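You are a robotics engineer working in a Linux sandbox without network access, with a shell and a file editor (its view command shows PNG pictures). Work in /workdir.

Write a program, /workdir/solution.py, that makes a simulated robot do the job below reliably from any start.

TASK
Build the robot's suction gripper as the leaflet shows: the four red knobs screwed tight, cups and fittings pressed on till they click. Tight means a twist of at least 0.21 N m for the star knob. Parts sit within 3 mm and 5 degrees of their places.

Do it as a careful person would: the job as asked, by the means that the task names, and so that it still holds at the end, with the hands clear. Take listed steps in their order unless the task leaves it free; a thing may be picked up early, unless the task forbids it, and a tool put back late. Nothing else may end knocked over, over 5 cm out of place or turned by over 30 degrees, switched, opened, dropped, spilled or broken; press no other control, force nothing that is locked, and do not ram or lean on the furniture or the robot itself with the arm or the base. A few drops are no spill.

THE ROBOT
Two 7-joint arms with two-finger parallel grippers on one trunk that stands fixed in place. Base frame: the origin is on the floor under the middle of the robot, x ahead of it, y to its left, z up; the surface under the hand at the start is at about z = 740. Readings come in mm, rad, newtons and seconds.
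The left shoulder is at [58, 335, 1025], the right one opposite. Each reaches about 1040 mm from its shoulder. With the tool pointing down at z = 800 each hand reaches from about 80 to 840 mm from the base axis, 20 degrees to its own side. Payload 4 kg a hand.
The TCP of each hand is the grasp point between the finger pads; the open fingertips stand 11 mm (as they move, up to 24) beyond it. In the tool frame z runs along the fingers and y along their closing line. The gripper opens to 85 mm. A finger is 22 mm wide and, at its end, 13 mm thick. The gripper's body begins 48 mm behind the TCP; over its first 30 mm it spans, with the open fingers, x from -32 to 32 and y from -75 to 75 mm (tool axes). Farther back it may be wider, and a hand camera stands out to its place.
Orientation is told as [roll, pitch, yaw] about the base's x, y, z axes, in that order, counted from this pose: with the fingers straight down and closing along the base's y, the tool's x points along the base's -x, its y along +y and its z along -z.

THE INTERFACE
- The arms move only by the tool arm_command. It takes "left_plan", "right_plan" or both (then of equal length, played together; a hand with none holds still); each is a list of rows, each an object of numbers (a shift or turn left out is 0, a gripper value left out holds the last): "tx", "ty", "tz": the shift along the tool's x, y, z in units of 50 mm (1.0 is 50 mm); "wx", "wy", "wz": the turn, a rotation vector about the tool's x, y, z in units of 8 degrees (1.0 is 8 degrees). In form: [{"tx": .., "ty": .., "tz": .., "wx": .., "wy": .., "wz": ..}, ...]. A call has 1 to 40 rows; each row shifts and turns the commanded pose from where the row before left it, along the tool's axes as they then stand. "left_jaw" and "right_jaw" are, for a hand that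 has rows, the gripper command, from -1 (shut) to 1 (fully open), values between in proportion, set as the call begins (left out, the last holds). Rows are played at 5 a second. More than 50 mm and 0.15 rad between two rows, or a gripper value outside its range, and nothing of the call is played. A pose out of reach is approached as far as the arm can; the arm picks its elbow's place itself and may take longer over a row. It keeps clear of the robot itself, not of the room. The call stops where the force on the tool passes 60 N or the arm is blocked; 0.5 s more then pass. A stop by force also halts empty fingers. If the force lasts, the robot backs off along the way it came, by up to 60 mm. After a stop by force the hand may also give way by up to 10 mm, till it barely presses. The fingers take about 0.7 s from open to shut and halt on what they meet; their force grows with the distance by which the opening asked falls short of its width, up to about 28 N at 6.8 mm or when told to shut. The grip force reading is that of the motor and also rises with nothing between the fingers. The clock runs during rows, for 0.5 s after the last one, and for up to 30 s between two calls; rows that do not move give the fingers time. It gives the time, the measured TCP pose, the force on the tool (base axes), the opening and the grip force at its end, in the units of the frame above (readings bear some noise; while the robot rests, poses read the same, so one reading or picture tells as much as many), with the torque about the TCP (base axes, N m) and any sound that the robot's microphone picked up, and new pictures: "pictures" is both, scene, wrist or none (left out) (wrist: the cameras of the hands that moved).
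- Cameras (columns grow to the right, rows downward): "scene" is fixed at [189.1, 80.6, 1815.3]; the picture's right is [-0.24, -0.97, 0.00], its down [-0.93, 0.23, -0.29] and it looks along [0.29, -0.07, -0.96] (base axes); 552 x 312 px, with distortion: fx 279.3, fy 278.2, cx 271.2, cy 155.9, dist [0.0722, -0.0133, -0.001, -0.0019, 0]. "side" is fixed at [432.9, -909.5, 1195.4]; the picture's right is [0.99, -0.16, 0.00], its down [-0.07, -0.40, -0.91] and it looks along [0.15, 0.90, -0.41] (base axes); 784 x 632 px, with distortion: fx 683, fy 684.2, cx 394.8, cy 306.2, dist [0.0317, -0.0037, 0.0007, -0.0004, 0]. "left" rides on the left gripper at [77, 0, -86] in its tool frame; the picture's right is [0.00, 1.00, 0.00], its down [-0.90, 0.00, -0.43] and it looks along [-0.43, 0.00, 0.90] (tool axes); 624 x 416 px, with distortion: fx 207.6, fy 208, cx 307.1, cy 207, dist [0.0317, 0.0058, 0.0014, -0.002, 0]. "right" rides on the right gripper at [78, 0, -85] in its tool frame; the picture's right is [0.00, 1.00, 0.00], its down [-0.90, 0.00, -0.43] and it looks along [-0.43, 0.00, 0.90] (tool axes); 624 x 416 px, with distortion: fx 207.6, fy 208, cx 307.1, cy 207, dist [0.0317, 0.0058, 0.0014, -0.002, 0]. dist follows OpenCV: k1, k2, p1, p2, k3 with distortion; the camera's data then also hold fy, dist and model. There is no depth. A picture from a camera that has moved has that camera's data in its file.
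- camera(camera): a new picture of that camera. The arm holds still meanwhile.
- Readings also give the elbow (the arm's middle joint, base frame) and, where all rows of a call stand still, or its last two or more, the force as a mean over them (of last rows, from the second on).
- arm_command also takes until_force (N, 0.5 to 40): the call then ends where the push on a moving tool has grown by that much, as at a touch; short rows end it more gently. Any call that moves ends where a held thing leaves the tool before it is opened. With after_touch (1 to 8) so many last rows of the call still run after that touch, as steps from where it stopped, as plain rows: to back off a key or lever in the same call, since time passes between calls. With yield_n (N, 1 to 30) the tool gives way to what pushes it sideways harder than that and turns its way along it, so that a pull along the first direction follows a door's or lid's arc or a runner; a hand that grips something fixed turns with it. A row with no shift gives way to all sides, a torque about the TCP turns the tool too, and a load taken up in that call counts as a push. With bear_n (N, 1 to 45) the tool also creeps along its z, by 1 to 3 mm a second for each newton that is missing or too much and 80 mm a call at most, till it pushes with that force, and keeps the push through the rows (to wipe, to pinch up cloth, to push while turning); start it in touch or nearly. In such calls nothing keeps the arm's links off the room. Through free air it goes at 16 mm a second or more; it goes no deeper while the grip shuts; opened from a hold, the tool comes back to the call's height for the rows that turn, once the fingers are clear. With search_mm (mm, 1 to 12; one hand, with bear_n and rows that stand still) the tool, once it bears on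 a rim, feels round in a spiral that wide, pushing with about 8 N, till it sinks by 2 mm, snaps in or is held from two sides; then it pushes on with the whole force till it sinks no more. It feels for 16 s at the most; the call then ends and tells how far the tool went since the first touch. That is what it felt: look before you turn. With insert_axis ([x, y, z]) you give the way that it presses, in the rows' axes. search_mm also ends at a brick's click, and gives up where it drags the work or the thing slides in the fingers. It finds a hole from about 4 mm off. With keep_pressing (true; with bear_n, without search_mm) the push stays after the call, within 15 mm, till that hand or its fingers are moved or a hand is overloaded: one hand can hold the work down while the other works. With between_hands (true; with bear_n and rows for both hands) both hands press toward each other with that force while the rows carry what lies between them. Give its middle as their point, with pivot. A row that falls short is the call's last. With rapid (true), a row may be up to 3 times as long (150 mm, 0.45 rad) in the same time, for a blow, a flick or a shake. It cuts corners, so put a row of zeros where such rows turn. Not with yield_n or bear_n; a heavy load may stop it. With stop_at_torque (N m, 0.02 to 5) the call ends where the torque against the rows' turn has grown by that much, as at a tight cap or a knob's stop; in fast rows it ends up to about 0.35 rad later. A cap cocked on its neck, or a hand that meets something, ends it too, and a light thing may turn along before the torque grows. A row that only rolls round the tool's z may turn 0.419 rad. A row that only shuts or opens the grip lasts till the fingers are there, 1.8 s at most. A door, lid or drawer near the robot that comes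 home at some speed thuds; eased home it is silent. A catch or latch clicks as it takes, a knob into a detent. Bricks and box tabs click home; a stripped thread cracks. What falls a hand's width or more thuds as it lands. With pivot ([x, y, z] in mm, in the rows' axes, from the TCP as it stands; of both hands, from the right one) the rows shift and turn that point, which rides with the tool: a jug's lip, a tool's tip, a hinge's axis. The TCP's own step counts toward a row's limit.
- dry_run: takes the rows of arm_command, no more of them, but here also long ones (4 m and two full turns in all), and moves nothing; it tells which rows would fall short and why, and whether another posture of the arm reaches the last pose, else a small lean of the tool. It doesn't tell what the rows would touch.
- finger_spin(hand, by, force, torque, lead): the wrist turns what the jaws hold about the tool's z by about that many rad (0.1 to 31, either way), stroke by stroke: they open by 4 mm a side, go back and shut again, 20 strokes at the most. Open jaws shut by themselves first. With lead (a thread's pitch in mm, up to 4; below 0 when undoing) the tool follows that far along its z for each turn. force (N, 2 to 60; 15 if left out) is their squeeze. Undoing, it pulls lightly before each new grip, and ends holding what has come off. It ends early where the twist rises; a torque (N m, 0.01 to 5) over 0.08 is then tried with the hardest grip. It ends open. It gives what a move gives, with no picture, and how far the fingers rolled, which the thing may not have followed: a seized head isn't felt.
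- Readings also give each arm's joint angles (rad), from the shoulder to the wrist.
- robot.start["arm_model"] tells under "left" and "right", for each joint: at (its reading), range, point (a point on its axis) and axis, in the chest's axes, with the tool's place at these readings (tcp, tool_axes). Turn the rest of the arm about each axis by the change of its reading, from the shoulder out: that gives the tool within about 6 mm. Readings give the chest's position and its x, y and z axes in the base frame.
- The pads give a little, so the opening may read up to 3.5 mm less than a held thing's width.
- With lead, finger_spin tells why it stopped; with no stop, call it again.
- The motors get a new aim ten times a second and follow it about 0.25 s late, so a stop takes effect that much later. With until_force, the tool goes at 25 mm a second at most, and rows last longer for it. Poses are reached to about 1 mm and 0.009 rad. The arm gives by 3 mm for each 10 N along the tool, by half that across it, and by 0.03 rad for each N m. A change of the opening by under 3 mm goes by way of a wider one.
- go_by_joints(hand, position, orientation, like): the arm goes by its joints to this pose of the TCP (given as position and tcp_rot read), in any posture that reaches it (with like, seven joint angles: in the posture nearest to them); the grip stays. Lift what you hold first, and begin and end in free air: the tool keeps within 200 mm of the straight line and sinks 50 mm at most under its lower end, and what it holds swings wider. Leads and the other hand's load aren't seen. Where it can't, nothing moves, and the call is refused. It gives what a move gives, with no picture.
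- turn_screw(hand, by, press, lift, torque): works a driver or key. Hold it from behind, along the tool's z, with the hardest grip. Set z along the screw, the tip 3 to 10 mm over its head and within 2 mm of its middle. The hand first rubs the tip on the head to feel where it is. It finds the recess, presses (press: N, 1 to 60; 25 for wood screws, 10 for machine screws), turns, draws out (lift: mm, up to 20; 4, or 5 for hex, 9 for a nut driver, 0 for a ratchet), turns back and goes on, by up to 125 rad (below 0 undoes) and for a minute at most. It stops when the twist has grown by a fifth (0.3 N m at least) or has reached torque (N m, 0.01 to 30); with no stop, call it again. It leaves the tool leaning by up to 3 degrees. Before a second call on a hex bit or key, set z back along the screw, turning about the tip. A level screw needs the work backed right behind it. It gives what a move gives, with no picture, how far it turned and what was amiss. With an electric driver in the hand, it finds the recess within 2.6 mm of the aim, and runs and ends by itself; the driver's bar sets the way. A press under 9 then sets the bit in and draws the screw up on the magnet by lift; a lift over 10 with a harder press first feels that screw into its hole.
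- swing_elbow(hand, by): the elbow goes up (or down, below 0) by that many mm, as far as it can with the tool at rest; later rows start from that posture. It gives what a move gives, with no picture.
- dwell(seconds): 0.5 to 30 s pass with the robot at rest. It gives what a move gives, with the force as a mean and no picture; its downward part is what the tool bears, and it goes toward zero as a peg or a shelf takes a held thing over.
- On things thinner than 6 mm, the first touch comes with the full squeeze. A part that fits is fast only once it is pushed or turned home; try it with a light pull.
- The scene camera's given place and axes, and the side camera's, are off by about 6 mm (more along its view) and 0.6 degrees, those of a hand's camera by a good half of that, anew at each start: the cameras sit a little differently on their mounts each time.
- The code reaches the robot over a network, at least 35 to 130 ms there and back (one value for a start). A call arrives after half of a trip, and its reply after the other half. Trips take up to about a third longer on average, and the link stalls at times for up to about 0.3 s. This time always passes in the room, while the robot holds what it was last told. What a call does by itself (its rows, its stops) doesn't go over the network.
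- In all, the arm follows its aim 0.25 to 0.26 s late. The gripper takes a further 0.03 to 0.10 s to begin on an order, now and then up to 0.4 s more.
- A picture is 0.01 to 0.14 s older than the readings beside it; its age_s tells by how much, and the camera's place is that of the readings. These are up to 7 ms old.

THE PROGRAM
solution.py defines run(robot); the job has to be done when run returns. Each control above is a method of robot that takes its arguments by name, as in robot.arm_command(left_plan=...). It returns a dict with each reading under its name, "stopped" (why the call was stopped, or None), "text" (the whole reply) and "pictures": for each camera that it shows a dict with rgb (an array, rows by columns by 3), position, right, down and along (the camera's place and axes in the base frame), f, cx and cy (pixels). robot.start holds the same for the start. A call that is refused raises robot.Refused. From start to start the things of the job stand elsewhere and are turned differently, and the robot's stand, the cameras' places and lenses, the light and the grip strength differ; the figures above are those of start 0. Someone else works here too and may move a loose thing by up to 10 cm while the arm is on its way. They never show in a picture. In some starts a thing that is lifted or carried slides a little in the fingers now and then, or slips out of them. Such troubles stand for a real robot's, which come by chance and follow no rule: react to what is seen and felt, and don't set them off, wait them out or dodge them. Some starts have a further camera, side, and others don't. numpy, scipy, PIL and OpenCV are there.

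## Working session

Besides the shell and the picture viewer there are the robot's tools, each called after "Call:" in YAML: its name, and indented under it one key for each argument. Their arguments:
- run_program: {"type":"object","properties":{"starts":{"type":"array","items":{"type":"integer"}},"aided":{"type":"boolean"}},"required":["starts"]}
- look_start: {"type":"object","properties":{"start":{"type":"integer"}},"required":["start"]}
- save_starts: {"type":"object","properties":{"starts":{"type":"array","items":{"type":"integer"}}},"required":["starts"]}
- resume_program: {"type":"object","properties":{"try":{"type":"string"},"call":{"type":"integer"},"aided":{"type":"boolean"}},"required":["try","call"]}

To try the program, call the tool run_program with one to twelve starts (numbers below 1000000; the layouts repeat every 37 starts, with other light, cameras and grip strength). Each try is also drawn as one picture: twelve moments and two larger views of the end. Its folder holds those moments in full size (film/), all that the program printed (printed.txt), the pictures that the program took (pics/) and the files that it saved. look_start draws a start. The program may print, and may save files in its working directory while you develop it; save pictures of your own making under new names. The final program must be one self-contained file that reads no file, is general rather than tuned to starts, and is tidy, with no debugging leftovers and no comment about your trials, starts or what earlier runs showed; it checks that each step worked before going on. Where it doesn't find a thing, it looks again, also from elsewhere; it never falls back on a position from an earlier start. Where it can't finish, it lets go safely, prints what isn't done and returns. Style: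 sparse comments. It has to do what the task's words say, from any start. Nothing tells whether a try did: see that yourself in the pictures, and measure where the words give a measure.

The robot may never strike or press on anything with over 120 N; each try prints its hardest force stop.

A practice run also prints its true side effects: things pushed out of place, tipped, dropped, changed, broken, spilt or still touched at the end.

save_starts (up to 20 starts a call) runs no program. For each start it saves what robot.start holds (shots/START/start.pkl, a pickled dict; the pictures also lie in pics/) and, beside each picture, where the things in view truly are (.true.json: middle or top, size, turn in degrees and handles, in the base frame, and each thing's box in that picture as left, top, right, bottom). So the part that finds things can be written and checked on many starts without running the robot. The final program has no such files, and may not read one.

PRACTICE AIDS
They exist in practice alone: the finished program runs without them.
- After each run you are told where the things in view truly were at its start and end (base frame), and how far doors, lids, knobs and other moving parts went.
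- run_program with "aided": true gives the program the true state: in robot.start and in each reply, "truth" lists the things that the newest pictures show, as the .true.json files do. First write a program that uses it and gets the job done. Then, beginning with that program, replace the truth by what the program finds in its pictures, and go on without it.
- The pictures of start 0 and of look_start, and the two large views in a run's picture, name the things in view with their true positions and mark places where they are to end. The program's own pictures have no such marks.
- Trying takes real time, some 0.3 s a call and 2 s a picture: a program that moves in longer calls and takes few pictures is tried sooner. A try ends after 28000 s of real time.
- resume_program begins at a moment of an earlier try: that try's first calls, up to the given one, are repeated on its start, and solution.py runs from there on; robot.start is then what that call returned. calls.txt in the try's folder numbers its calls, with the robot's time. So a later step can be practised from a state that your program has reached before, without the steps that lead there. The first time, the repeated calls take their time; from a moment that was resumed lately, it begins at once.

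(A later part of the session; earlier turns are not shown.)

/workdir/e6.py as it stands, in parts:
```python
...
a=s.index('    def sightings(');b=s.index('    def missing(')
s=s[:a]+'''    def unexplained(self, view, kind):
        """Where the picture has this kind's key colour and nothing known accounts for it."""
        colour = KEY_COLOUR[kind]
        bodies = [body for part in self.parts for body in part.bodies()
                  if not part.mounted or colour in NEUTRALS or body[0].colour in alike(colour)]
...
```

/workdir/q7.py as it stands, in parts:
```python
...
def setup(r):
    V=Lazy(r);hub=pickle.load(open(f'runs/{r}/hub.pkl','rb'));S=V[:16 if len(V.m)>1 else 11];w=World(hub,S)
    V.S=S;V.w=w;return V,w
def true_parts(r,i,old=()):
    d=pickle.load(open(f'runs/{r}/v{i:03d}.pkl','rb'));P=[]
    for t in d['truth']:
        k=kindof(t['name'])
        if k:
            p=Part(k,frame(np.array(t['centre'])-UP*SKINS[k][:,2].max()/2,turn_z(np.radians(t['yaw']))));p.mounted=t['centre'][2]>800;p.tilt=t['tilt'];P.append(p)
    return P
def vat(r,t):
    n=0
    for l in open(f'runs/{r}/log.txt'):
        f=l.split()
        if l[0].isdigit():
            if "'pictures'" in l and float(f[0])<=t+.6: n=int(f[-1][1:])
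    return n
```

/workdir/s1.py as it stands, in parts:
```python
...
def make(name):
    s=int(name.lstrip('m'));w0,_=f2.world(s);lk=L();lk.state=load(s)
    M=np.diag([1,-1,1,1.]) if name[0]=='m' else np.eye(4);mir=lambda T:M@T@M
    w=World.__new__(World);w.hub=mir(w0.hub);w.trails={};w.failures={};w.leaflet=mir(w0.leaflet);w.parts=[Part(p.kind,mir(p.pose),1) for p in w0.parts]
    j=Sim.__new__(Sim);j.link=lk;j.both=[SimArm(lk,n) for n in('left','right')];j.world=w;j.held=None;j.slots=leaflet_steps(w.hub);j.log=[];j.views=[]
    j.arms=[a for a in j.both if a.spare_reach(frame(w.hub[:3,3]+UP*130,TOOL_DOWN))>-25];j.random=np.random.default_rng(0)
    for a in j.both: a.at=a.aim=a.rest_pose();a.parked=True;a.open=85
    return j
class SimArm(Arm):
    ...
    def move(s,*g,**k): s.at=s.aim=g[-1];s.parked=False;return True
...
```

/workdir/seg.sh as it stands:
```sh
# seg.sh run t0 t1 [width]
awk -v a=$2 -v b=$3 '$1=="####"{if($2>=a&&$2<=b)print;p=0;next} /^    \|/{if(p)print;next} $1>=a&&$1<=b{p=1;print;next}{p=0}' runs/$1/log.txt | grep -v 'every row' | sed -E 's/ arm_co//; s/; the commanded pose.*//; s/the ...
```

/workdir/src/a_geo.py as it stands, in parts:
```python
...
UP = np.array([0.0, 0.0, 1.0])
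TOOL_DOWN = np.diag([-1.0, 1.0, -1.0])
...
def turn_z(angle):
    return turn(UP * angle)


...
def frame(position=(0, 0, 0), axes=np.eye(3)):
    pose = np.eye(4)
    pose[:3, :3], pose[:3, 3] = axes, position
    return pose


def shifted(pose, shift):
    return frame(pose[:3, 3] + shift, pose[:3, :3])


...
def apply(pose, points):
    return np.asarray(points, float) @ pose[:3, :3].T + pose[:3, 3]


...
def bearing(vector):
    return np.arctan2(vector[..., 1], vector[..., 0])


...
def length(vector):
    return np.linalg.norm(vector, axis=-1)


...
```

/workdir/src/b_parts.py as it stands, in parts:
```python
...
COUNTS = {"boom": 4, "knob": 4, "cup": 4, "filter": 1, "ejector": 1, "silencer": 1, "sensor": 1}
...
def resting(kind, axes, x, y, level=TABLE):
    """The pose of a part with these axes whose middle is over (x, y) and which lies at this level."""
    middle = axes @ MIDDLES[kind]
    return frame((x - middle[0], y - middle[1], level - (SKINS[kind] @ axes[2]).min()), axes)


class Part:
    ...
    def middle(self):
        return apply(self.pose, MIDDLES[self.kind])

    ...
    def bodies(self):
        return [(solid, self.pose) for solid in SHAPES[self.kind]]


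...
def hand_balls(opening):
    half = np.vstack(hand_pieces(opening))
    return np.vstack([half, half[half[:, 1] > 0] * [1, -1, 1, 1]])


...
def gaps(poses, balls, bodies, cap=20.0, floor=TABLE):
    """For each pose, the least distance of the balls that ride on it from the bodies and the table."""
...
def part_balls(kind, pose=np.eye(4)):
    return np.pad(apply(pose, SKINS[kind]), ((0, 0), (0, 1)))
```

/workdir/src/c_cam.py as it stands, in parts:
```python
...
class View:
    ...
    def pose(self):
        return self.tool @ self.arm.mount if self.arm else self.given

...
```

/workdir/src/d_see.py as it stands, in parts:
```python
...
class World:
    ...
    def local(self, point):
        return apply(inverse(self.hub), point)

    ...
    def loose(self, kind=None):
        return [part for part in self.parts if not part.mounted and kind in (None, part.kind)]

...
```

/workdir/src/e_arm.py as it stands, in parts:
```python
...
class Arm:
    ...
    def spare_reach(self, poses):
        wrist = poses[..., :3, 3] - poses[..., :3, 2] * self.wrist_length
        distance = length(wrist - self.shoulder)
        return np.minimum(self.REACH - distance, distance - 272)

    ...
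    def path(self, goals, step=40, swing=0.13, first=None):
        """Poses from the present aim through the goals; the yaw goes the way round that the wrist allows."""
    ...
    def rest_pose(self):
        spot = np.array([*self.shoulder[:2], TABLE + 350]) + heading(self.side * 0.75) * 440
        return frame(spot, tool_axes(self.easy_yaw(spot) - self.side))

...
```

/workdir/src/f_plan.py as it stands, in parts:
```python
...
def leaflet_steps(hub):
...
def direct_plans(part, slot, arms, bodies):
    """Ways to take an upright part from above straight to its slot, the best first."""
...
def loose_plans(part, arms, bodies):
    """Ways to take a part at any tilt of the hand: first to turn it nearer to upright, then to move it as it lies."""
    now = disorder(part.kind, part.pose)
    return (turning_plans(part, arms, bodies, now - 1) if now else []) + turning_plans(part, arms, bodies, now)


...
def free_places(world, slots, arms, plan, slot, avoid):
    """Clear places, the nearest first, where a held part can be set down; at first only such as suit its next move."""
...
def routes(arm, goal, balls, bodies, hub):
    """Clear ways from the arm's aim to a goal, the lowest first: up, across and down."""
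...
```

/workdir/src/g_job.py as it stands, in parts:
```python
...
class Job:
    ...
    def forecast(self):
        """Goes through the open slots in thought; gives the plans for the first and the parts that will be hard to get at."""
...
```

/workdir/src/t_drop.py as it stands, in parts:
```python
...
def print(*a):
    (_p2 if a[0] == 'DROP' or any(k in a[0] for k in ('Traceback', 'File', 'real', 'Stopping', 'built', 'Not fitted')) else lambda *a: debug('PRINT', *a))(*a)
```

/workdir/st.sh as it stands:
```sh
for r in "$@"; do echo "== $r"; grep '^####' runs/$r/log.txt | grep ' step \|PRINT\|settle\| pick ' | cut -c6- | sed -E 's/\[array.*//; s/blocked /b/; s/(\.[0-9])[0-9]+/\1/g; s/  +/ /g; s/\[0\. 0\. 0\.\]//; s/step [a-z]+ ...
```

```bash
cd /workdir; for r in 149 153 156; do t=$(grep '^####.* pick ejector' runs/025_start$r/log.txt | tail -1 | cut -d' ' -f2); t2=$(grep '^####.*silencer did not click' runs/025_start$r/log.txt | head -1 | cut -d' ' -f2); echo "== $r $t $t2"; sh seg.sh 025_start$r $((t+12)) $((t2+4)) 150 | grep -v 'pictures\|truth\|confirm\|in-hand\|slid ' | awk '/ touch /{print prev2; print prev; c=7} c>0{print; c--} {prev2=prev; prev=$0}'; done
```

```text
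== 149 1042 1104
1063.5 l n5 {'until_force': 5} p[411.7,413.4,843.6] r[0.007,-0.004,-1.576] F[0.0,0.5,0.3] Tz-0.02 w24.0 v87
    | stopped in row 3 : TOUCH
#### 1064 touch [ 1.48 -0.82  9.15] [0.  0.5 0.3]
1067.0 l n6 {'bear_n': 22,'search_mm': 4} p[410.1,412.9,834.6] r[0.0,-0.007,-1.578] F[0.4,-0.3,-0.4] Tz-0.01 w24.0 v87
    | the left tool went since the first touch: [-0.5,-0.9,-8.0]
    | heard: snap
    | stopped in row 6 : it sank and bears again,or is held from two sides
#### 1067 press [-0.12 -1.32  0.15] ['heard: snap']
1068.0 l n1 {'left_jaw': -0.11} p[410.1,413.0,834.6] r[0.0,-0.007,-1.578] F[-0.3,0.1,-0.3] Tz0.0 w38.0 v87
    | heard: snap,pop
    | stopped in row 5 : TOUCH
#### 1097 touch [ 0.05 -0.4   0.81] [0.5 0.9 1.9]
1098.8 l n6 {'bear_n': 16} p[411.5,381.5,868.2] r[0.002,0.005,3.142] F[-3.6,1.1,16.9] Tz-0.04 w16.9 v91
#### 1099 press [ 0.15 -0.4   0.81] ['heard: snap,pop']
1100.6 l n6 {'bear_n': 24} p[411.6,381.4,868.1] r[0.0,0.005,-3.141] F[-4.5,1.3,23.8] Tz0.0 w16.9 v91
#### 1101 press [ 0.25 -0.5   0.71] ['heard: snap,pop']
1102.4 l n6 {'bear_n': 35} p[411.8,381.4,868.1] r[-0.001,0.005,3.141] F[-5.8,0.2,35.7] Tz0.01 w16.9 v91
#### 1102 press [ 0.45 -0.5   0.71] ['heard: snap,pop']
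== 153 1209 1272
1230.6 r n5 {'until_force': 5} p[410.7,16.9,844.0] r[0.002,-0.206,-1.566] F[0.5,-0.2,0.5] Tz0.01 w23.9 v91
    | stopped in row 3 : TOUCH
#### 1231 touch [0.76 1.23 9.  ] [ 0.5 -0.2  0.5]
1237.6 r n6 {'bear_n': 22,'search_mm': 4} p[409.8,13.7,835.0] r[0.002,-0.197,-1.562] F[1.3,0.0,0.4] Tz-0.01 w23.9 v91
    | the right tool went since the first touch: [-0.6,-3.3,-9.1]
    | heard: snap
    | stopped in row 6 : it sank and bears again,or is held from two sides
#### 1238 press [-0.14 -1.97 -0.  ] ['heard: snap']
1238.6 r n1 {'right_jaw': -0.11} p[409.8,13.6,835.0] r[0.002,-0.197,-1.562] F[0.4,-0.1,-0.3] Tz-0.03 w38.6 v91
    | heard: snap,pop
    | stopped in row 6 : TOUCH
#### 1266 touch [ 1.11 -0.47  1.4 ] [ 0.3  0.9 -0.9]
1267.8 r n6 {'bear_n': 16} p[410.1,-19.7,870.5] r[-0.011,-0.005,-2.353] F[-5.2,-2.8,16.6] Tz0.01 w16.6 v95
#### 1268 press [ 1.31 -0.47  1.1 ] ['heard: snap,pop']
1269.6 r n6 {'bear_n': 24} p[410.2,-19.2,869.8] r[-0.011,0.002,-2.352] F[-5.8,-3.1,24.5] Tz0.04 w16.6 v95
#### 1270 press [1.41 0.03 0.4 ] ['heard: snap,pop']
1271.4 r n6 {'bear_n': 35} p[410.5,-18.8,868.3] r[-0.012,0.003,-2.352] F[-8.9,-5.8,36.6] Tz0.03 w16.6 v95
#### 1271 press [ 1.71  0.43 -1.1 ] ['heard: snap,pop']
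== 156 1127 1180
    | heard: snap
    | stopped in row 5 : TOUCH
#### 1148 touch [ 0.07 -1.82  0.04] [ 0.9 -1.5 -2.8]
1148.5 r n1 {'right_jaw': -0.11} p[559.9,14.7,837.5] r[0.0,0.0,-1.571] F[-0.2,-0.1,0.7] Tz-0.01 w38.1 v87
1150.2 r n3 {'until_force': 8} p[559.3,15.0,866.7] r[0.0,0.002,-1.571] F[-0.4,-0.3,0.6] Tz0.0 w38.1 v87
1151.0 r n1 {} p[559.3,15.7,890.8] r[-0.002,0.002,-1.571] F[0.0,0.5,-0.2] Tz-0.01 w38.1 v87
#### 1152 mounted ejector 0.93 1.00
#### 1152 step silencer silencer [  66.77 -126.25   19.  ] blocked 0
1155.5 r n11 {} p[619.0,-140.8,844.5] r[0.003,0.199,-2.091] F[-0.4,0.4,-0.5] Tz-0.01 w38.1 v88
    | heard: snap,pop
    | stopped in row 5 : TOUCH
#### 1174 touch [0.24 0.17 1.09] [-0.6  1.8 -0.4]
1175.9 r n6 {'bear_n': 16} p[558.3,-20.4,869.9] r[0.002,0.204,-2.356] F[-6.1,-4.1,14.7] Tz0.03 w16.9 v91
#### 1176 press [1.04 0.37 1.09] ['heard: snap,pop']
1177.7 r n6 {'bear_n': 24} p[558.5,-20.3,869.8] r[0.002,0.204,-2.356] F[-9.3,-7.0,22.9] Tz0.01 w16.9 v91
#### 1178 press [1.24 0.47 0.99] ['heard: snap,pop']
1179.4 r n6 {'bear_n': 35} p[558.8,-20.1,869.8] r[0.002,0.208,-2.357] F[-12.6,-9.3,31.0] Tz0.0 w16.9 v91
#### 1179 press [1.54 0.67 0.99] ['heard: snap,pop']
```

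```bash
cd /workdir; for r in runs/02[1-5]_*; do awk -v r=${r#runs/} '/^####.* pick /{k=$4; lean=$9} /truth-in-hand/{th=$0; sub(/.*axes\) /,"",th)} /^[0-9]/{line=$0; snd=""} /heard/{snd=$0; sub(/.*heard: /,"",snd)} /^####.* (touch|press) /{if(k=="silencer"){s=$0; sub(/#### [0-9]+ /,"",s); sub(/\[.heard.*/,"",s); rr=line; sub(/.* r\[/,"[",rr); sub(/ F.*/,"",rr); print r, "lean" lean, s, rr, snd, th}}' $r/log.txt; done | sed -E 's/  +/ /g; s/([0-9]\.[0-9][0-9])[0-9]+/\1/g' | grep -v 021_start38 | cut -c1-140; sh seg.sh 024_start112 2107 2112 150
```

```text
021_start49 lean0 touch [-0.03 0.07 1.5 ] [ 1.3 1.3 -2. ] [-0.00, 0.00, -2.61] snap [-0.79 -0.08 0.1 ]
021_start62 lean0 touch [ 0.42 -0.58 1.19] [-0.1 0.5 0.3] [-0.00, 0.0, -2.61] snap, pop [-0.98 -0.19 0.1 ]
021_start64 lean0 touch [ 0.39 0.87 10. ] [-0.1 0.1 0.4] [0.00, 0.0, 2.36] [152.01 123.66 117.95]
021_start64 lean0 press [-0.11 -0.53 10.1 ] [] [-0.00, 0.01, 2.36] [152.01 123.66 117.95]
021_start64 lean0 touch [0. 0.28 1.2 ] [ 1.3 0.3 -1.3] [0.00, 0.00, -2.08] snap [-0.11 0.14 0.6 ]
021_start70 lean0 touch [ 0.1 -0.07 1.2 ] [-1. -0.5 -1.1] [0.0, 0.00, 2.87] snap [-0.65 -0.43 -0.4 ]
023_start107 lean0 touch [ 0.09 -0.37 1.1 ] [ 1.7 0.8 -1.1] [-0.00, 0.00, 2.88] snap, pop [-0.18 -0.61 -0.4 ]
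023_start107 lean0 press [-1.31 1.73 0.6 ] [0.00, -0.00, 2.84] snap, pop'] [-0.18 -0.61 -0.4 ]
023_start107 lean0 press [ 0.09 0.43 -2.2 ] [-0.00, 0.01, 2.84] snap, pop'] [-0.18 -0.61 -0.4 ]
023_start112 lean0 touch [-0.14 0.29 1.7 ] [ 1.8 0.4 -1.4] [0.00, 0.00, -3.14] snap, pop [-0.58 0.52 0.49]
023_start112 lean0 press [-6.24 0.79 2.1 ] [-0.00, -0.01, -3.12] snap, pop'] [-0.58 0.52 0.49]
023_start112 lean0 press [-3.34 0.59 0.8 ] [-0.00, -0.01, -3.12] snap, pop'] [-0.58 0.52 0.49]
023_start132 lean0 touch [0.24 0.03 1.2 ] [ 0.3 -0.9 0.7] [0.0, 0.0, -2.34] snap [-0.45 0. 0.1 ]
024_start101 lean0 touch [ 0.54 -0.33 1.4 ] [ 0.5 -1.2 -0.2] [-0.00, 0.00, 2.35] snap [-0.38 -0.26 0.2 ]
024_start113 lean0 touch [0.38 0.02 1.3 ] [ 2.3 -0.7 0.3] [0.0, -0.00, -2.61] snap [-0.78 0.16 0.4 ]
024_start136 lean0 touch [0.59 0.2 1.2 ] [ 1.3 1. -1.3] [0.0, 0.0, -2.61] snap [-0.62 -0.63 0.5 ]
024_start140 lean0 touch [ 0.2 -0.37 1.2 ] [-0.3 -0.4 -0.5] [0.0, 0.0, 2.09] snap [-0.82 -0.56 -0.6 ]
025_start148 lean0 touch [0.55 0.33 0.89] [0. 0. 0.9] [-0.00, -0.00, -2.35] snap [-0.66 -0.36 -0.1 ]
025_start149 lean0 touch [ 0.05 -0.4 0.81] [0.5 0.9 1.9] [0.00, 0.00, 3.14] snap, pop [ 0.09 -0.09 -0.89]
025_start149 lean0 press [ 0.15 -0.4 0.81] [0.00, 0.00, 3.14] snap, pop'] [ 0.09 -0.09 -0.89]
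025_start149 lean0 press [ 0.25 -0.5 0.71] [0.0, 0.00, -3.14] snap, pop'] [ 0.09 -0.09 -0.89]
025_start149 lean0 press [ 0.45 -0.5 0.71] [-0.00, 0.00, 3.14] snap, pop'] [ 0.09 -0.09 -0.89]
025_start150 lean0 touch [-0.15 0.24 1.11] [ 1. 0.8 -1.6] [0.00, 0.0, -2.61] snap [0.42 0.02 0.62]
025_start151 lean0 touch [0.08 0.47 1.01] [ 0.2 1.1 -2.3] [0.0, -0.00, -2.35] snap [-0.62 0.14 -0.4 ]
025_start153 lean0 touch [ 1.11 -0.47 1.4 ] [ 0.3 0.9 -0.9] [-0.00, -0.00, -2.35] snap, pop [0.01 0.64 0.61]
025_start153 lean0 press [ 1.31 -0.47 1.1 ] [-0.01, -0.00, -2.35] snap, pop'] [0.01 0.64 0.61]
025_start153 lean0 press [1.41 0.03 0.4 ] [-0.01, 0.00, -2.35] snap, pop'] [0.01 0.64 0.61]
025_start153 lean0 press [ 1.71 0.43 -1.1 ] [-0.01, 0.00, -2.35] snap, pop'] [0.01 0.64 0.61]
025_start154 lean0 touch [0.39 0.15 0.9 ] [-0.1 -0.5 -0.4] [-0.00, 0.0, -2.34] snap [-0.95 -0.32 0. ]
025_start155 lean0 touch [0.66 0.3 1.21] [ 0.1 0.4 -1.2] [0.0, -0.00, -2.60] snap [-0.62 -0.5 0.2 ]
025_start156 lean11 touch [0.24 0.17 1.09] [-0.6 1.8 -0.4] [0.00, 0.20, -2.35] snap, pop [-0.94 0.63 -0.42]
025_start156 lean11 press [1.04 0.37 1.09] [0.00, 0.20, -2.35] snap, pop'] [-0.94 0.63 -0.42]
025_start156 lean11 press [1.24 0.47 0.99] [0.00, 0.20, -2.35] snap, pop'] [-0.94 0.63 -0.42]
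025_start156 lean11 press [1.54 0.67 0.99] [0.00, 0.20, -2.35] snap, pop'] [-0.94 0.63 -0.42]
025_start157 lean0 touch [0.17 0.07 1.3 ] [-0.7 -0.2 -0.3] [0.00, -0.00, 2.62] snap [ 0.2 -0.12 0. ]
025_start158 lean0 touch [0.2 0.22 1. ] [-1.1 0.7 -1.6] [0.0, 0.0, -2.61] snap [-0.62 -0.19 -0.4 ]
025_start159 lean0 touch [ 0.18 -0.14 1.2 ] [ 0.6 -0.3 -0.2] [0.00, 0.0, -2.61] snap [-0.2 0.2 0.3]
2107.8 l n16 {} p[302.8,505.5,882.8] r[-0.007,0.002,-2.616] F[0.1,-0.2,-0.1] Tz0.03 w39.1 v201
#### 2108 PRINT DROP cup [-106.46  105.84  143.3 ]
2108.8 l n1 {'left_jaw': 0.21} p[302.8,505.2,883.0] r[-0.007,0.002,-2.616] F[0.1,0.8,0.7] Tz-0.01 w51.5 v201
2110.2 l n1 {'left_jaw': -1.0} p[302.7,505.2,883.0] r[-0.007,0.002,-2.616] F[0.0,0.1,0.4] Tz-0.02 w0.0 v201
2111.6 l n1 {'left_jaw': 0.26} p[302.7,505.2,883.0] r[-0.007,0.002,-2.616] F[-0.1,0.6,0.7] Tz0.02 w54.0 v201
#### 2112 PRINT forget cup [ -42.52 -327.88   15.  ]
#### 2112 PRINT the cup slipped out of the fingers; trying again.
```

```bash
cd /workdir; N=60 sh st.sh 025_start152 | cut -c1-120; sh st.sh 025_start158 | grep -A6 -B3 'no clear'
```

```text
== 025_start152
140 settle knob 1004.1 1000.6 1020.9 [0. 0. 1.] [-0.0 -0.0 1. ] 
160 settle knob 1132.2 1100.3 1139.0 [0. 0. 1.] [-0.0 -0.0 1. ] 
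160 > boom [178.8 34.8 9.4 ] b4 | boom right 6.3/20
198 > knob [106.2 -14.1 10. ] b3 | boom right 6.8/14
263 PRINT forget sensor [ 124.1 -144.9 23.5 ]
270 settle knob 1459.4 1411.5 1466.8 [0. 0. 1.] [0.0 0.0 1. ] 
279 PRINT found sensor [ 95.3 -111.5 9.9] 0.9
292 settle sensor 709.9 709.9 715.6 [ 0. 1. -0.0] [-0.0 1. -0.0] 
292 > sensor [ 95.0 -111.7 9.9] b5 | sensor right 1.6/3
343 settle sensor 612.8 612.8 622.7 [ 0. 1. -0.0] [-0.0 1. -0.0] 
343 > sensor [ 139.5 -197.8 9.9] b5 | sensor left 4.5/43
395 settle sensor 1029.6 8.0 1036.6 [0. 0. 1.] [-0.0 0.0 1. ] 
395 > boom [ 64.9 -548.5 9.4 ] b4 | boom right 0.7/0
427 > knob [94.3 42.2 10. ] b4 | boom left 4.5/14
474 PRINT the boom did not get behind the knob.
474 > knob [-91.5 15.2 10. ] b4 | knob left 3.7/50
507 > boom [ 65.2 -549.2 9.4 ] b3
507 PRINT there is no clear way for the arm.
517 > knob [131.7 13.4 10. ] b3
517 PRINT there is no clear way for the arm.
517 > knob [94.3 42.2 10. ] b3 | boom left 4.5/14
554 PRINT there is no clear way for the arm.
573 > boom [ 65.2 -549.2 9.4 ] b3 | boom right 0.7/0
631 settle boom 7247.6 4337.4 7305.8 [0. 0. 1.] [-0.0 -0.0 1. ] 
631 > knob [132.2 10.6 10. ] b3 | knob right 0.9/10
684 settle knob 1852.2 1777.4 1880.8 [0. 0. 1.] [0.0 0.0 1. ] 
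684 > boom [ 66.2 -549.9 9.4 ] b2 | boom right 0.7/0
728 settle boom 5878.2 3991.2 6029.6 [0. 0. 1.] [-0.0 0.1 0.9] 
728 > knob [94.6 42.0 10. ] b2 | boom left 5.5/14
814 settle knob 1127.5 1081.3 1146.2 [0. 0. 1.] [-0.0 0.1 0.9] 
814 > boom [ 66.8 -551.3 9.4 ] b2 | boom right 0.7/0
862 settle boom 6436.9 4018.2 6517.2 [0. 0. 1.] [-0. -0.0 1. ] 
862 > knob [125.5 54.0 10. ] b2 | knob left 1.9/10
922 settle knob 1584.6 1523.4 1604.5 [0. 0. 1.] [0. 0.0 1. ] 
922 > boom [ 64.4 -551.7 9.4 ] b1 | boom right 0.7/0
968 settle boom 7063.5 4609.6 7096.4 [0. 0. 1.] [-0. -0. 1.] 
968 > boom [137.8 157.3 9.4 ] b0 | boom left 3.4/11
1011 > boom [140.8 399.8 9.4 ] b0 | boom left 5.9/23
1047 > boom [ 16.4 325.2 9.4 ] b0 | boom left 0.6/0
1080 > boom [ 65.7 -550.0 9.4 ] b1 | boom right 0.7/0
1119 settle boom 7385.8 4257.8 7434.5 [0. 0. 1.] [-0.0 -0.0 1. ] 
1119 > boom [ 64.0 -548.2 9.4 ] b1 | boom right 0.7/0
1164 settle boom 7827.1 5113.4 7938.8 [0. 0. 1.] [-0.0 0.0 1. ] 
1164 > boom [ 64.3 -549.3 9.4 ] b1 | boom right 0.7/0
1214 settle boom 6564.3 4030.2 6616.4 [0. 0. 1.] [-0. 0.0 1. ] 
1214 > boom [ 67.1 -550.1 9.4 ] b1 | boom right 0.7/0
1264 settle boom 6857.9 4290.8 6901.1 [0. 0. 1.] [-0. 0.0 1. ] 
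1264 > boom [ 65.9 -550.2 9.4 ] b1 | boom right 0.7/0
1308 settle boom 7489.2 4859.8 7556.0 [0. 0. 1.] [0.0 0. 1. ] 
1308 > boom [ 64.7 -550.2 9.4 ] b1 | boom right 0.7/0
1357 settle boom 7644.5 4772.4 7731.5 [0. 0. 1.] [-0. -0.0 1. ] 
1357 > boom [ 66.7 -550.9 9.4 ] b1 | boom right 0.7/0
1403 settle boom 6570.8 4072.6 6605.6 [0. 0. 1.] [-0.0 0.0 1. ] 
1403 > boom [ 64.8 -548.5 9.4 ] b1 | boom right 0.7/0
1454 settle boom 6125.7 3998.3 6166.3 [0. 0. 1.] [0. 0.0 1. ] 
1454 > boom [ 66.2 -549.3 9.4 ] b1 | boom right 0.7/0
1501 settle boom 7695.8 4589.5 7699.5 [0. 0. 1.] [-0. -0. 1.] 
1501 > boom [ 66.8 -550.4 9.4 ] b1 | boom right 0.7/0
1552 settle boom 7257.0 5027.8 7292.1 [0. 0. 1.] [-0. 0. 1.] 
1552 > boom [ 64.2 -549.8 9.4 ] b1 | boom right 0.7/0
1003 > knob [-170.5 364.9 10. ] b0 | knob left 0.0/0
1158 > cup [149.0 65.3 15. ] b0 | cup left 1.9/11
1188 > cup [-109.0 -147.9 15. ] b0 | cup right 0.2/0
1208 PRINT there is no clear way for the arm.
1208 PRINT there is no place to set the cup down.
1208 PRINT there is no place to set the cup down.
1214 PRINT forget cup [-111.0 -147.1 15. ]
1229 PRINT found cup [-110.7 -148.1 15. ] 0.5
1243 settle cup 4822.3 3967.7 4834.6 [0. 0. 1.] [0. 0.0 1. ] 
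1243 > cup [-111.1 -146.6 15. ] b1 | cup left 0.3/0
```

```bash
cd /workdir; cat > s8.py <<'EOF'
from s1 import *
import q7
def state(r,t,lay):
    V,w0=q7.setup(r);j=make(str(lay));w=j.world;w.hub=w0.hub;w.leaflet=w0.leaflet;j.slots=leaflet_steps(w.hub);i=q7.vat(r,t);P=[]
    for k in range(i,max(i-25,0),-1):
        for p in q7.true_parts(r,k):
            if sum(q.kind==p.kind for q in P)<COUNTS[p.kind] and not any(q.kind==p.kind and length(q.middle-p.middle)<20 for q in P):
                q=Part(p.kind,p.pose,1);q.mounted=p.mounted;P.append(q)
    w.parts=P
    for s in j.slots:
        s.part=next((p for p in P if p.mounted and p.kind==s.kind and length(p.pose[:3,3]-s.pose[:3,3])<10),None)
    return j,w
if __name__=='__main__':
    j,w=state('025_start152',1119,4);b=w.loose('boom')[0];slot=next(s for s in j.slots if not s.part)
    print(len(w.parts),w.local(b.middle),np.degrees(bearing(b.pose[:3,0])),w.local(slot.pose[:3,3]))
    for y in (-549,-400,-300):
        print(y,[round(min([p.cost for p in direct_plans(Part('boom',resting('boom',turn_z(a),*apply(w.hub,(65,y,0))[:2])),slot,j.arms,w.bodies(b))]+[99]),1) for a in np.radians(np.arange(-180,180,30))])
    print([round(p.cost,1) for p in direct_plans(b,slot,j.arms,w.bodies(b))],j.forecast()[1])
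    j,w=state('025_start158',1195,10);c=min(w.loose('cup'),key=lambda p:length(w.local(p.middle)[:2]-[-109,-148]))
    print(w.local(c.middle),[gaps(shifted(c.pose,UP*z),part_balls('cup'),w.bodies(c))[0].round(1) for z in range(5,100,8)])
EOF
python s8.py; sh seg.sh 025_start158 1188 1209 130 | tail -8
```

```text
16 [  64.  -547.9    8.8] -29.999999999999996 [-79.2 -79.2  60. ]
-549 [np.float64(0.6), np.float64(0.8), np.float64(1.1), np.float64(1.5), np.float64(2.0), 99, 99, np.float64(2.0), np.float64(1.5), np.float64(1.1), np.float64(0.8), np.float64(0.6)]
-400 [99, 99, 99, 99, 99, 99, 99, 99, 99, 99, 99, 99]
-300 [99, 99, 99, 99, 99, 99, 99, 99, 99, 99, 99, 99]
[] [(<Part object at 0x7fddf4c21790>, <Slot object at 0x7fddf4c7fed0>)]
[-108.7 -147.6   15. ] [np.float64(5.0), np.float64(13.0), np.float64(8.7), np.float64(2.0), np.float64(2.0), np.float64(2.0), np.float64(4.6), np.float64(5.8), np.float64(12.4), np.float64(12.6), np.float64(15.7), np.float64(20.0)]
1204.2 r n5 {'until_force': 6} p[499.5,-198.3,772.9] r[-0.004,-0.005,-1.832] F[-0.6,0.5,0.2] Tz0.0 w52.9 v80
1205.3 r n1 {'right_jaw': -1.0} p[499.6,-198.2,773.5] r[-0.002,-0.003,-1.832] F[-1.2,-0.7,2.8] Tz0.0 w39.3 v80
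1206.3 r n2 {'pictures': 'wrist'} p[499.7,-198.2,773.5] r[-0.002,-0.003,-1.832] F[-0.8,-0.5,2.1] Tz0.0 w39.3 v80
#### 1206 in-hand cup match 0.92 [ 0.16  0.   -0.  ] miss [ 0.52  2.1  -0.16]
1208.2 r n2 {'until_force': 8} p[499.8,-199.1,792.9] r[-0.002,-0.003,-1.832] F[0.1,-0.5,-0.1] Tz-0.01 w39.3 v81
#### 1208 PRINT there is no clear way for the arm; trying again.
#### 1208 PRINT there is no place to set the cup down.
#### 1208 PRINT there is no place to set the cup down.
```

```bash
cd /workdir; cat >> s8.py <<'EOF'
    j,w=state('025_start152',1119,4);b=w.loose('boom')[0];slot=next(s for s in j.slots if not s.part)
    plan=loose_plans(b,j.arms,w.bodies(b))[0];plan.arm.move(b.pose@plan.hold)
    for pl in itertools.islice(free_places(w,j.slots,j.arms,plan,slot,()),4): print(w.local(pl[:3,3]),round(np.degrees(bearing(pl[:3,0]))),[round(p.cost,1) for p in direct_plans(Part('boom',pl),slot,j.arms,w.bodies(b))])
EOF
python s8.py | tail -4; sh seg.sh 025_start152 1119 1150 130 | grep -v '^    ' | cut -c1-110 | head -24
```

```text
[-108.7 -147.6   15. ] [np.float64(5.0), np.float64(13.0), np.float64(8.7), np.float64(2.0), np.float64(2.0), np.float64(2.0), np.float64(4.6), np.float64(5.8), np.float64(12.4), np.float64(12.6), np.float64(15.7), np.float64(20.0)]
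[  65.  -550.     0.1] -30 []
[  65.  -550.     0.1] -15 []
[  65.  -550.     0.1] -45 []
1119.2 r n2 {'pictures': 'wrist'} p[558.1,-585.3,828.3] r[-0.068,-0.052,1.723] F[1.3,-0.4,0.6] Tz0.01 w85.2 v1
#### 1119 settle boom 7385.846134534362 4257.856889402769 7434.593765561943 [0. 0. 1.] [-0.01 -0.05  1.  ] [ar
#### 1119 step boom boom [  64.08 -548.29    9.4 ] blocked 1
1131.7 r n8 {} p[674.7,-595.1,833.7] r[0.003,0.0,2.62] F[-0.7,0.5,0.3] Tz0.02 w85.2 v125
#### 1132 pick boom right cost 0.7 lean 0 [0. 0. 0.]
1133.2 r n1 {'right_jaw': -0.25} p[674.6,-595.4,834.1] r[0.002,0.0,2.618] F[0.8,-0.3,-0.9] Tz0.01 w32.5 v125
1134.2 r n2 {'pictures': 'wrist'} p[674.6,-595.4,834.1] r[0.002,0.0,2.618] F[-0.9,0.1,-0.1] Tz0.03 w32.5 v125
#### 1134 confirm boom 0.90 1.00
1135.9 r n1 {} p[673.6,-598.8,821.4] r[0.002,0.0,2.618] F[0.3,0.9,0.3] Tz0.0 w32.5 v126
1138.5 r n5 {'until_force': 6} p[671.7,-599.6,771.5] r[0.003,0.0,2.618] F[-0.4,-0.9,-0.4] Tz-0.01 w32.5 v126
1139.8 r n1 {'right_jaw': -1.0} p[671.9,-599.5,772.0] r[0.002,0.0,2.618] F[0.9,0.5,1.0] Tz0.01 w21.9 v126
1140.9 r n2 {'pictures': 'wrist'} p[671.8,-599.6,772.0] r[0.002,0.0,2.618] F[0.2,-0.3,1.1] Tz0.02 w21.9 v126
#### 1141 in-hand boom match 0.89 [0.5 0.  0. ] miss [ 0.82 -2.08  0.74]
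1142.6 r n2 {'until_force': 8} p[673.4,-600.3,792.1] r[0.002,0.0,2.618] F[0.3,-0.1,-1.3] Tz-0.05 w21.9 v127
1144.4 r n1 {} p[675.6,-600.7,796.4] r[0.002,-0.002,2.618] F[-0.1,0.1,-1.9] Tz0.0 w21.9 v127
1145.5 r n2 {'pictures': 'wrist'} p[675.8,-600.9,796.6] r[0.002,0.0,2.618] F[0.1,-1.3,-1.5] Tz0.02 w21.9 v127
#### 1146 slid boom 5319 0.0 [ 4.4  4.4 14.  14.5 23.  23.7]
#### 1146 truth-in-hand (tool axes) [-0.27 -0.41  0.2 ]
1147.2 r n3 {'until_force': 3} p[672.5,-598.9,784.0] r[-0.007,0.0,2.618] F[0.2,0.4,-1.0] Tz0.0 w21.9 v128
1149.3 r n7 {'until_force': 3} p[673.1,-599.2,772.2] r[-0.007,0.001,2.618] F[-0.4,0.1,0.5] Tz0.05 w21.9 v128
```

```bash
cd /workdir; sh seg.sh 025_start152 222 263 130 | grep -v 'truth\|slid\|pictures' | cut -c1-120 | head -30; sh seg.sh 025_start152 449 460 130 | grep -v 'truth\|slid\|pictures' | cut -c1-120 | head -12;  sh seg.sh 025_start152 500 517 130 | grep -v 'truth\|slid\|pictures' | cut -c1-120 | head -20
```

```text
226.9 r n38 {} p[790.7,-186.4,803.1] r[0.0,0.253,2.321] F[0.3,-0.1,-1.0] Tz0.0 w22.0 v26
229.2 r n1 {} p[791.4,-186.2,780.0] r[0.0,0.253,2.321] F[0.2,-0.6,-1.5] Tz0.0 w22.0 v27
232.2 r n6 {'until_force': 5} p[752.0,-142.7,780.9] r[0.0,0.253,2.321] F[0.4,0.2,-0.7] Tz0.02 w22.0 v27
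235.5 r n13 {'until_force': 8} p[779.8,-116.6,781.7] r[0.0,0.253,2.321] F[0.3,0.0,-1.4] Tz-0.02 w22.0 v27
237.6 r n4 {'until_force': 6} p[753.4,-143.3,782.0] r[0.0,0.253,2.321] F[0.4,-0.1,-0.4] Tz0.01 w22.0 v27
240.7 r n6 {'until_force': 6} p[793.2,-187.0,780.2] r[0.0,0.253,2.321] F[0.6,0.8,-1.4] Tz0.0 w22.0 v27
242.1 r n2 {'until_force': 6} p[792.7,-186.9,801.5] r[0.0,0.253,2.321] F[0.1,-0.5,-1.1] Tz-0.04 w22.0 v27
246.6 r n18 {} p[710.5,-621.3,791.8] r[0.0,0.253,2.62] F[-0.5,-0.4,-0.2] Tz-0.02 w22.0 v27
249.4 r n3 {'until_force': 3} p[709.4,-619.0,777.0] r[0.0,0.251,2.62] F[-0.1,0.0,-1.0] Tz-0.02 w22.0 v28
251.3 r n7 {'until_force': 3} p[710.3,-619.0,766.3] r[0.0,0.251,2.62] F[0.0,0.2,-0.4] Tz-0.02 w22.0 v28
    | stopped in row 6 : TOUCH
252.3 r n1 {'right_jaw': -0.15} p[709.5,-618.4,766.4] r[0.0,0.251,2.62] F[-0.5,-1.3,0.0] Tz0.0 w36.1 v28
254.2 r n3 {'until_force': 8} p[704.1,-614.6,796.9] r[0.0,0.251,2.62] F[-0.1,-0.3,0.6] Tz-0.02 w36.1 v28
255.2 r n1 {} p[698.4,-611.9,819.5] r[0.0,0.253,2.618] F[-0.6,-0.8,1.4] Tz0.0 w36.1 v28
261.1 r n18 {} p[711.6,-112.8,838.5] r[0.0,0.0,3.009] F[0.0,0.0,-0.6] Tz0.02 w36.1 v29
262.4 r n1 {'right_jaw': 1.0} p[711.8,-112.8,838.7] r[0.0,0.002,3.009] F[0.3,0.0,-0.4] Tz0.0 w85.2 v29
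#### 263 PRINT forget sensor [ 124.1  -144.99   23.5 ]
#### 449 in-hand boom match 0.91 [0. 0. 0.] miss [-0.51 -0.89  2.06]
451.1 l n2 {'until_force': 8} p[614.8,269.4,791.7] r[0.0,0.243,2.576] F[0.2,-0.2,-1.1] Tz0.0 w22.2 v52
453.4 l n7 {} p[606.5,165.4,806.3] r[-0.004,0.255,1.944] F[-0.1,0.6,-1.1] Tz-0.01 w22.2 v52
455.8 l n1 {} p[605.7,163.8,784.5] r[0.0,0.246,1.948] F[0.8,0.0,-0.9] Tz0.04 w22.2 v53
459.1 l n10 {'until_force': 5} p[624.9,116.6,784.4] r[0.0,0.244,1.946] F[-1.0,0.6,-0.9] Tz-0.04 w22.2 v53
    | stopped in row 7 : TOUCH
501.9 l n7 {'until_force': 3} p[437.5,119.9,771.1] r[0.008,0.875,-2.876] F[-0.4,0.1,0.2] Tz0.02 w27.7 v58
    | stopped in row 6 : TOUCH
503.0 l n1 {'left_jaw': -0.13} p[437.2,120.4,771.1] r[0.008,0.875,-2.876] F[-0.6,-0.3,-0.7] Tz0.01 w37.7 v58
504.8 l n3 {'until_force': 8} p[415.3,115.0,791.0] r[0.008,0.875,-2.876] F[-0.2,0.3,-0.2] Tz0.01 w37.7 v58
505.7 l n1 {} p[394.3,110.1,806.3] r[0.01,0.874,-2.876] F[-0.5,0.6,-0.2] Tz0.01 w37.7 v58
#### 507 step boom boom [  65.28 -549.28    9.4 ] blocked 3
#### 507 PRINT there is no clear way for the arm; trying again.
513.5 l n6 {'until_force': 6} p[350.3,98.8,844.9] r[0.009,0.874,-2.876] F[0.0,0.4,0.1] Tz0.0 w37.7 v59
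516.6 l n6 {'until_force': 6} p[351.1,99.6,905.3] r[0.009,0.874,-2.875] F[0.3,-0.5,0.6] Tz0.05 w37.7 v59
#### 517 step boom knob [131.71  13.42  10.  ] blocked 3
#### 517 PRINT there is no clear way for the arm; trying again.
#### 517 step boom knob [94.3  42.22 10.  ] blocked 3
```

```bash
cd /workdir; cat > s9.py <<'EOF'
from s8 import *
for i in range(22,30):
    print(i,[(p.middle.round(),p.tilt) for p in q7.true_parts('025_start152',i) if p.kind=='sensor'],end='; ')
print()
j,w=state('025_start152',506,4);a=j.both[0]
for p in ((394.3,110.1,806.3),(351.1,99.6,905.3)):
    a.at=a.aim=frame(p,Rotation.from_euler('xyz',[0.01,0.874,-2.876]).as_matrix()@TOOL_DOWN);a.open=37.7
    print('spare',a.spare_reach(a.aim),gaps(a.aim,hand_balls(37.7),w.bodies()),len(list(routes(a,a.rest_pose(),hand_balls(37.7),w.bodies(),w.hub))),a.spare_reach(np.array(a.path([a.rest_pose()]))))
EOF
python s9.py; grep -A3 '^50[5-7]\.' runs/025_start152/log.txt | grep '|' | cut -c1-200
```

```text
22 [(array([ 734., -195.,  763.]), 0)]; 23 [(array([ 734., -195.,  763.]), 0)]; 24 [(array([ 734., -195.,  763.]), 0)]; 25 [(array([ 734., -195.,  763.]), 0)]; 26 [(array([ 734., -195.,  763.]), 0)]; 27 [(array([ 705., -162.,  750.]), 93)]; 28 [(array([ 705., -162.,  750.]), 93)]; 29 [(array([ 705., -162.,  750.]), 93)]; 
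spare 30.73035335076571 [20.] 16 [ 30.7  -0.7 -25.4 -41.2 -46.6 -40.8 -24.9  -0.8  29.3  63.7 101.  140.2 180.7 222.  190.1 148.1]
spare 38.86192989367436 [20.] 16 [ 38.9  14.2  -4.2 -15.  -17.2 -10.6   3.9  25.1  51.7  82.3 115.9 151.6 188.8 226.8 187.7 148.1]
    | left hand would fall short: row 8, 9 (row 8: joint 6, 7 at its end (1 is at the shoulder); short by 51.0 mm and 0.105 rad; another posture of the arm reaches the last pose)
    | left hand would fall short: row 10, 11 (row 10: joint 6, 7 at its end (1 is at the shoulder); short by 63.0 mm and 0.087 rad; another posture of the arm reaches the last pose)
```

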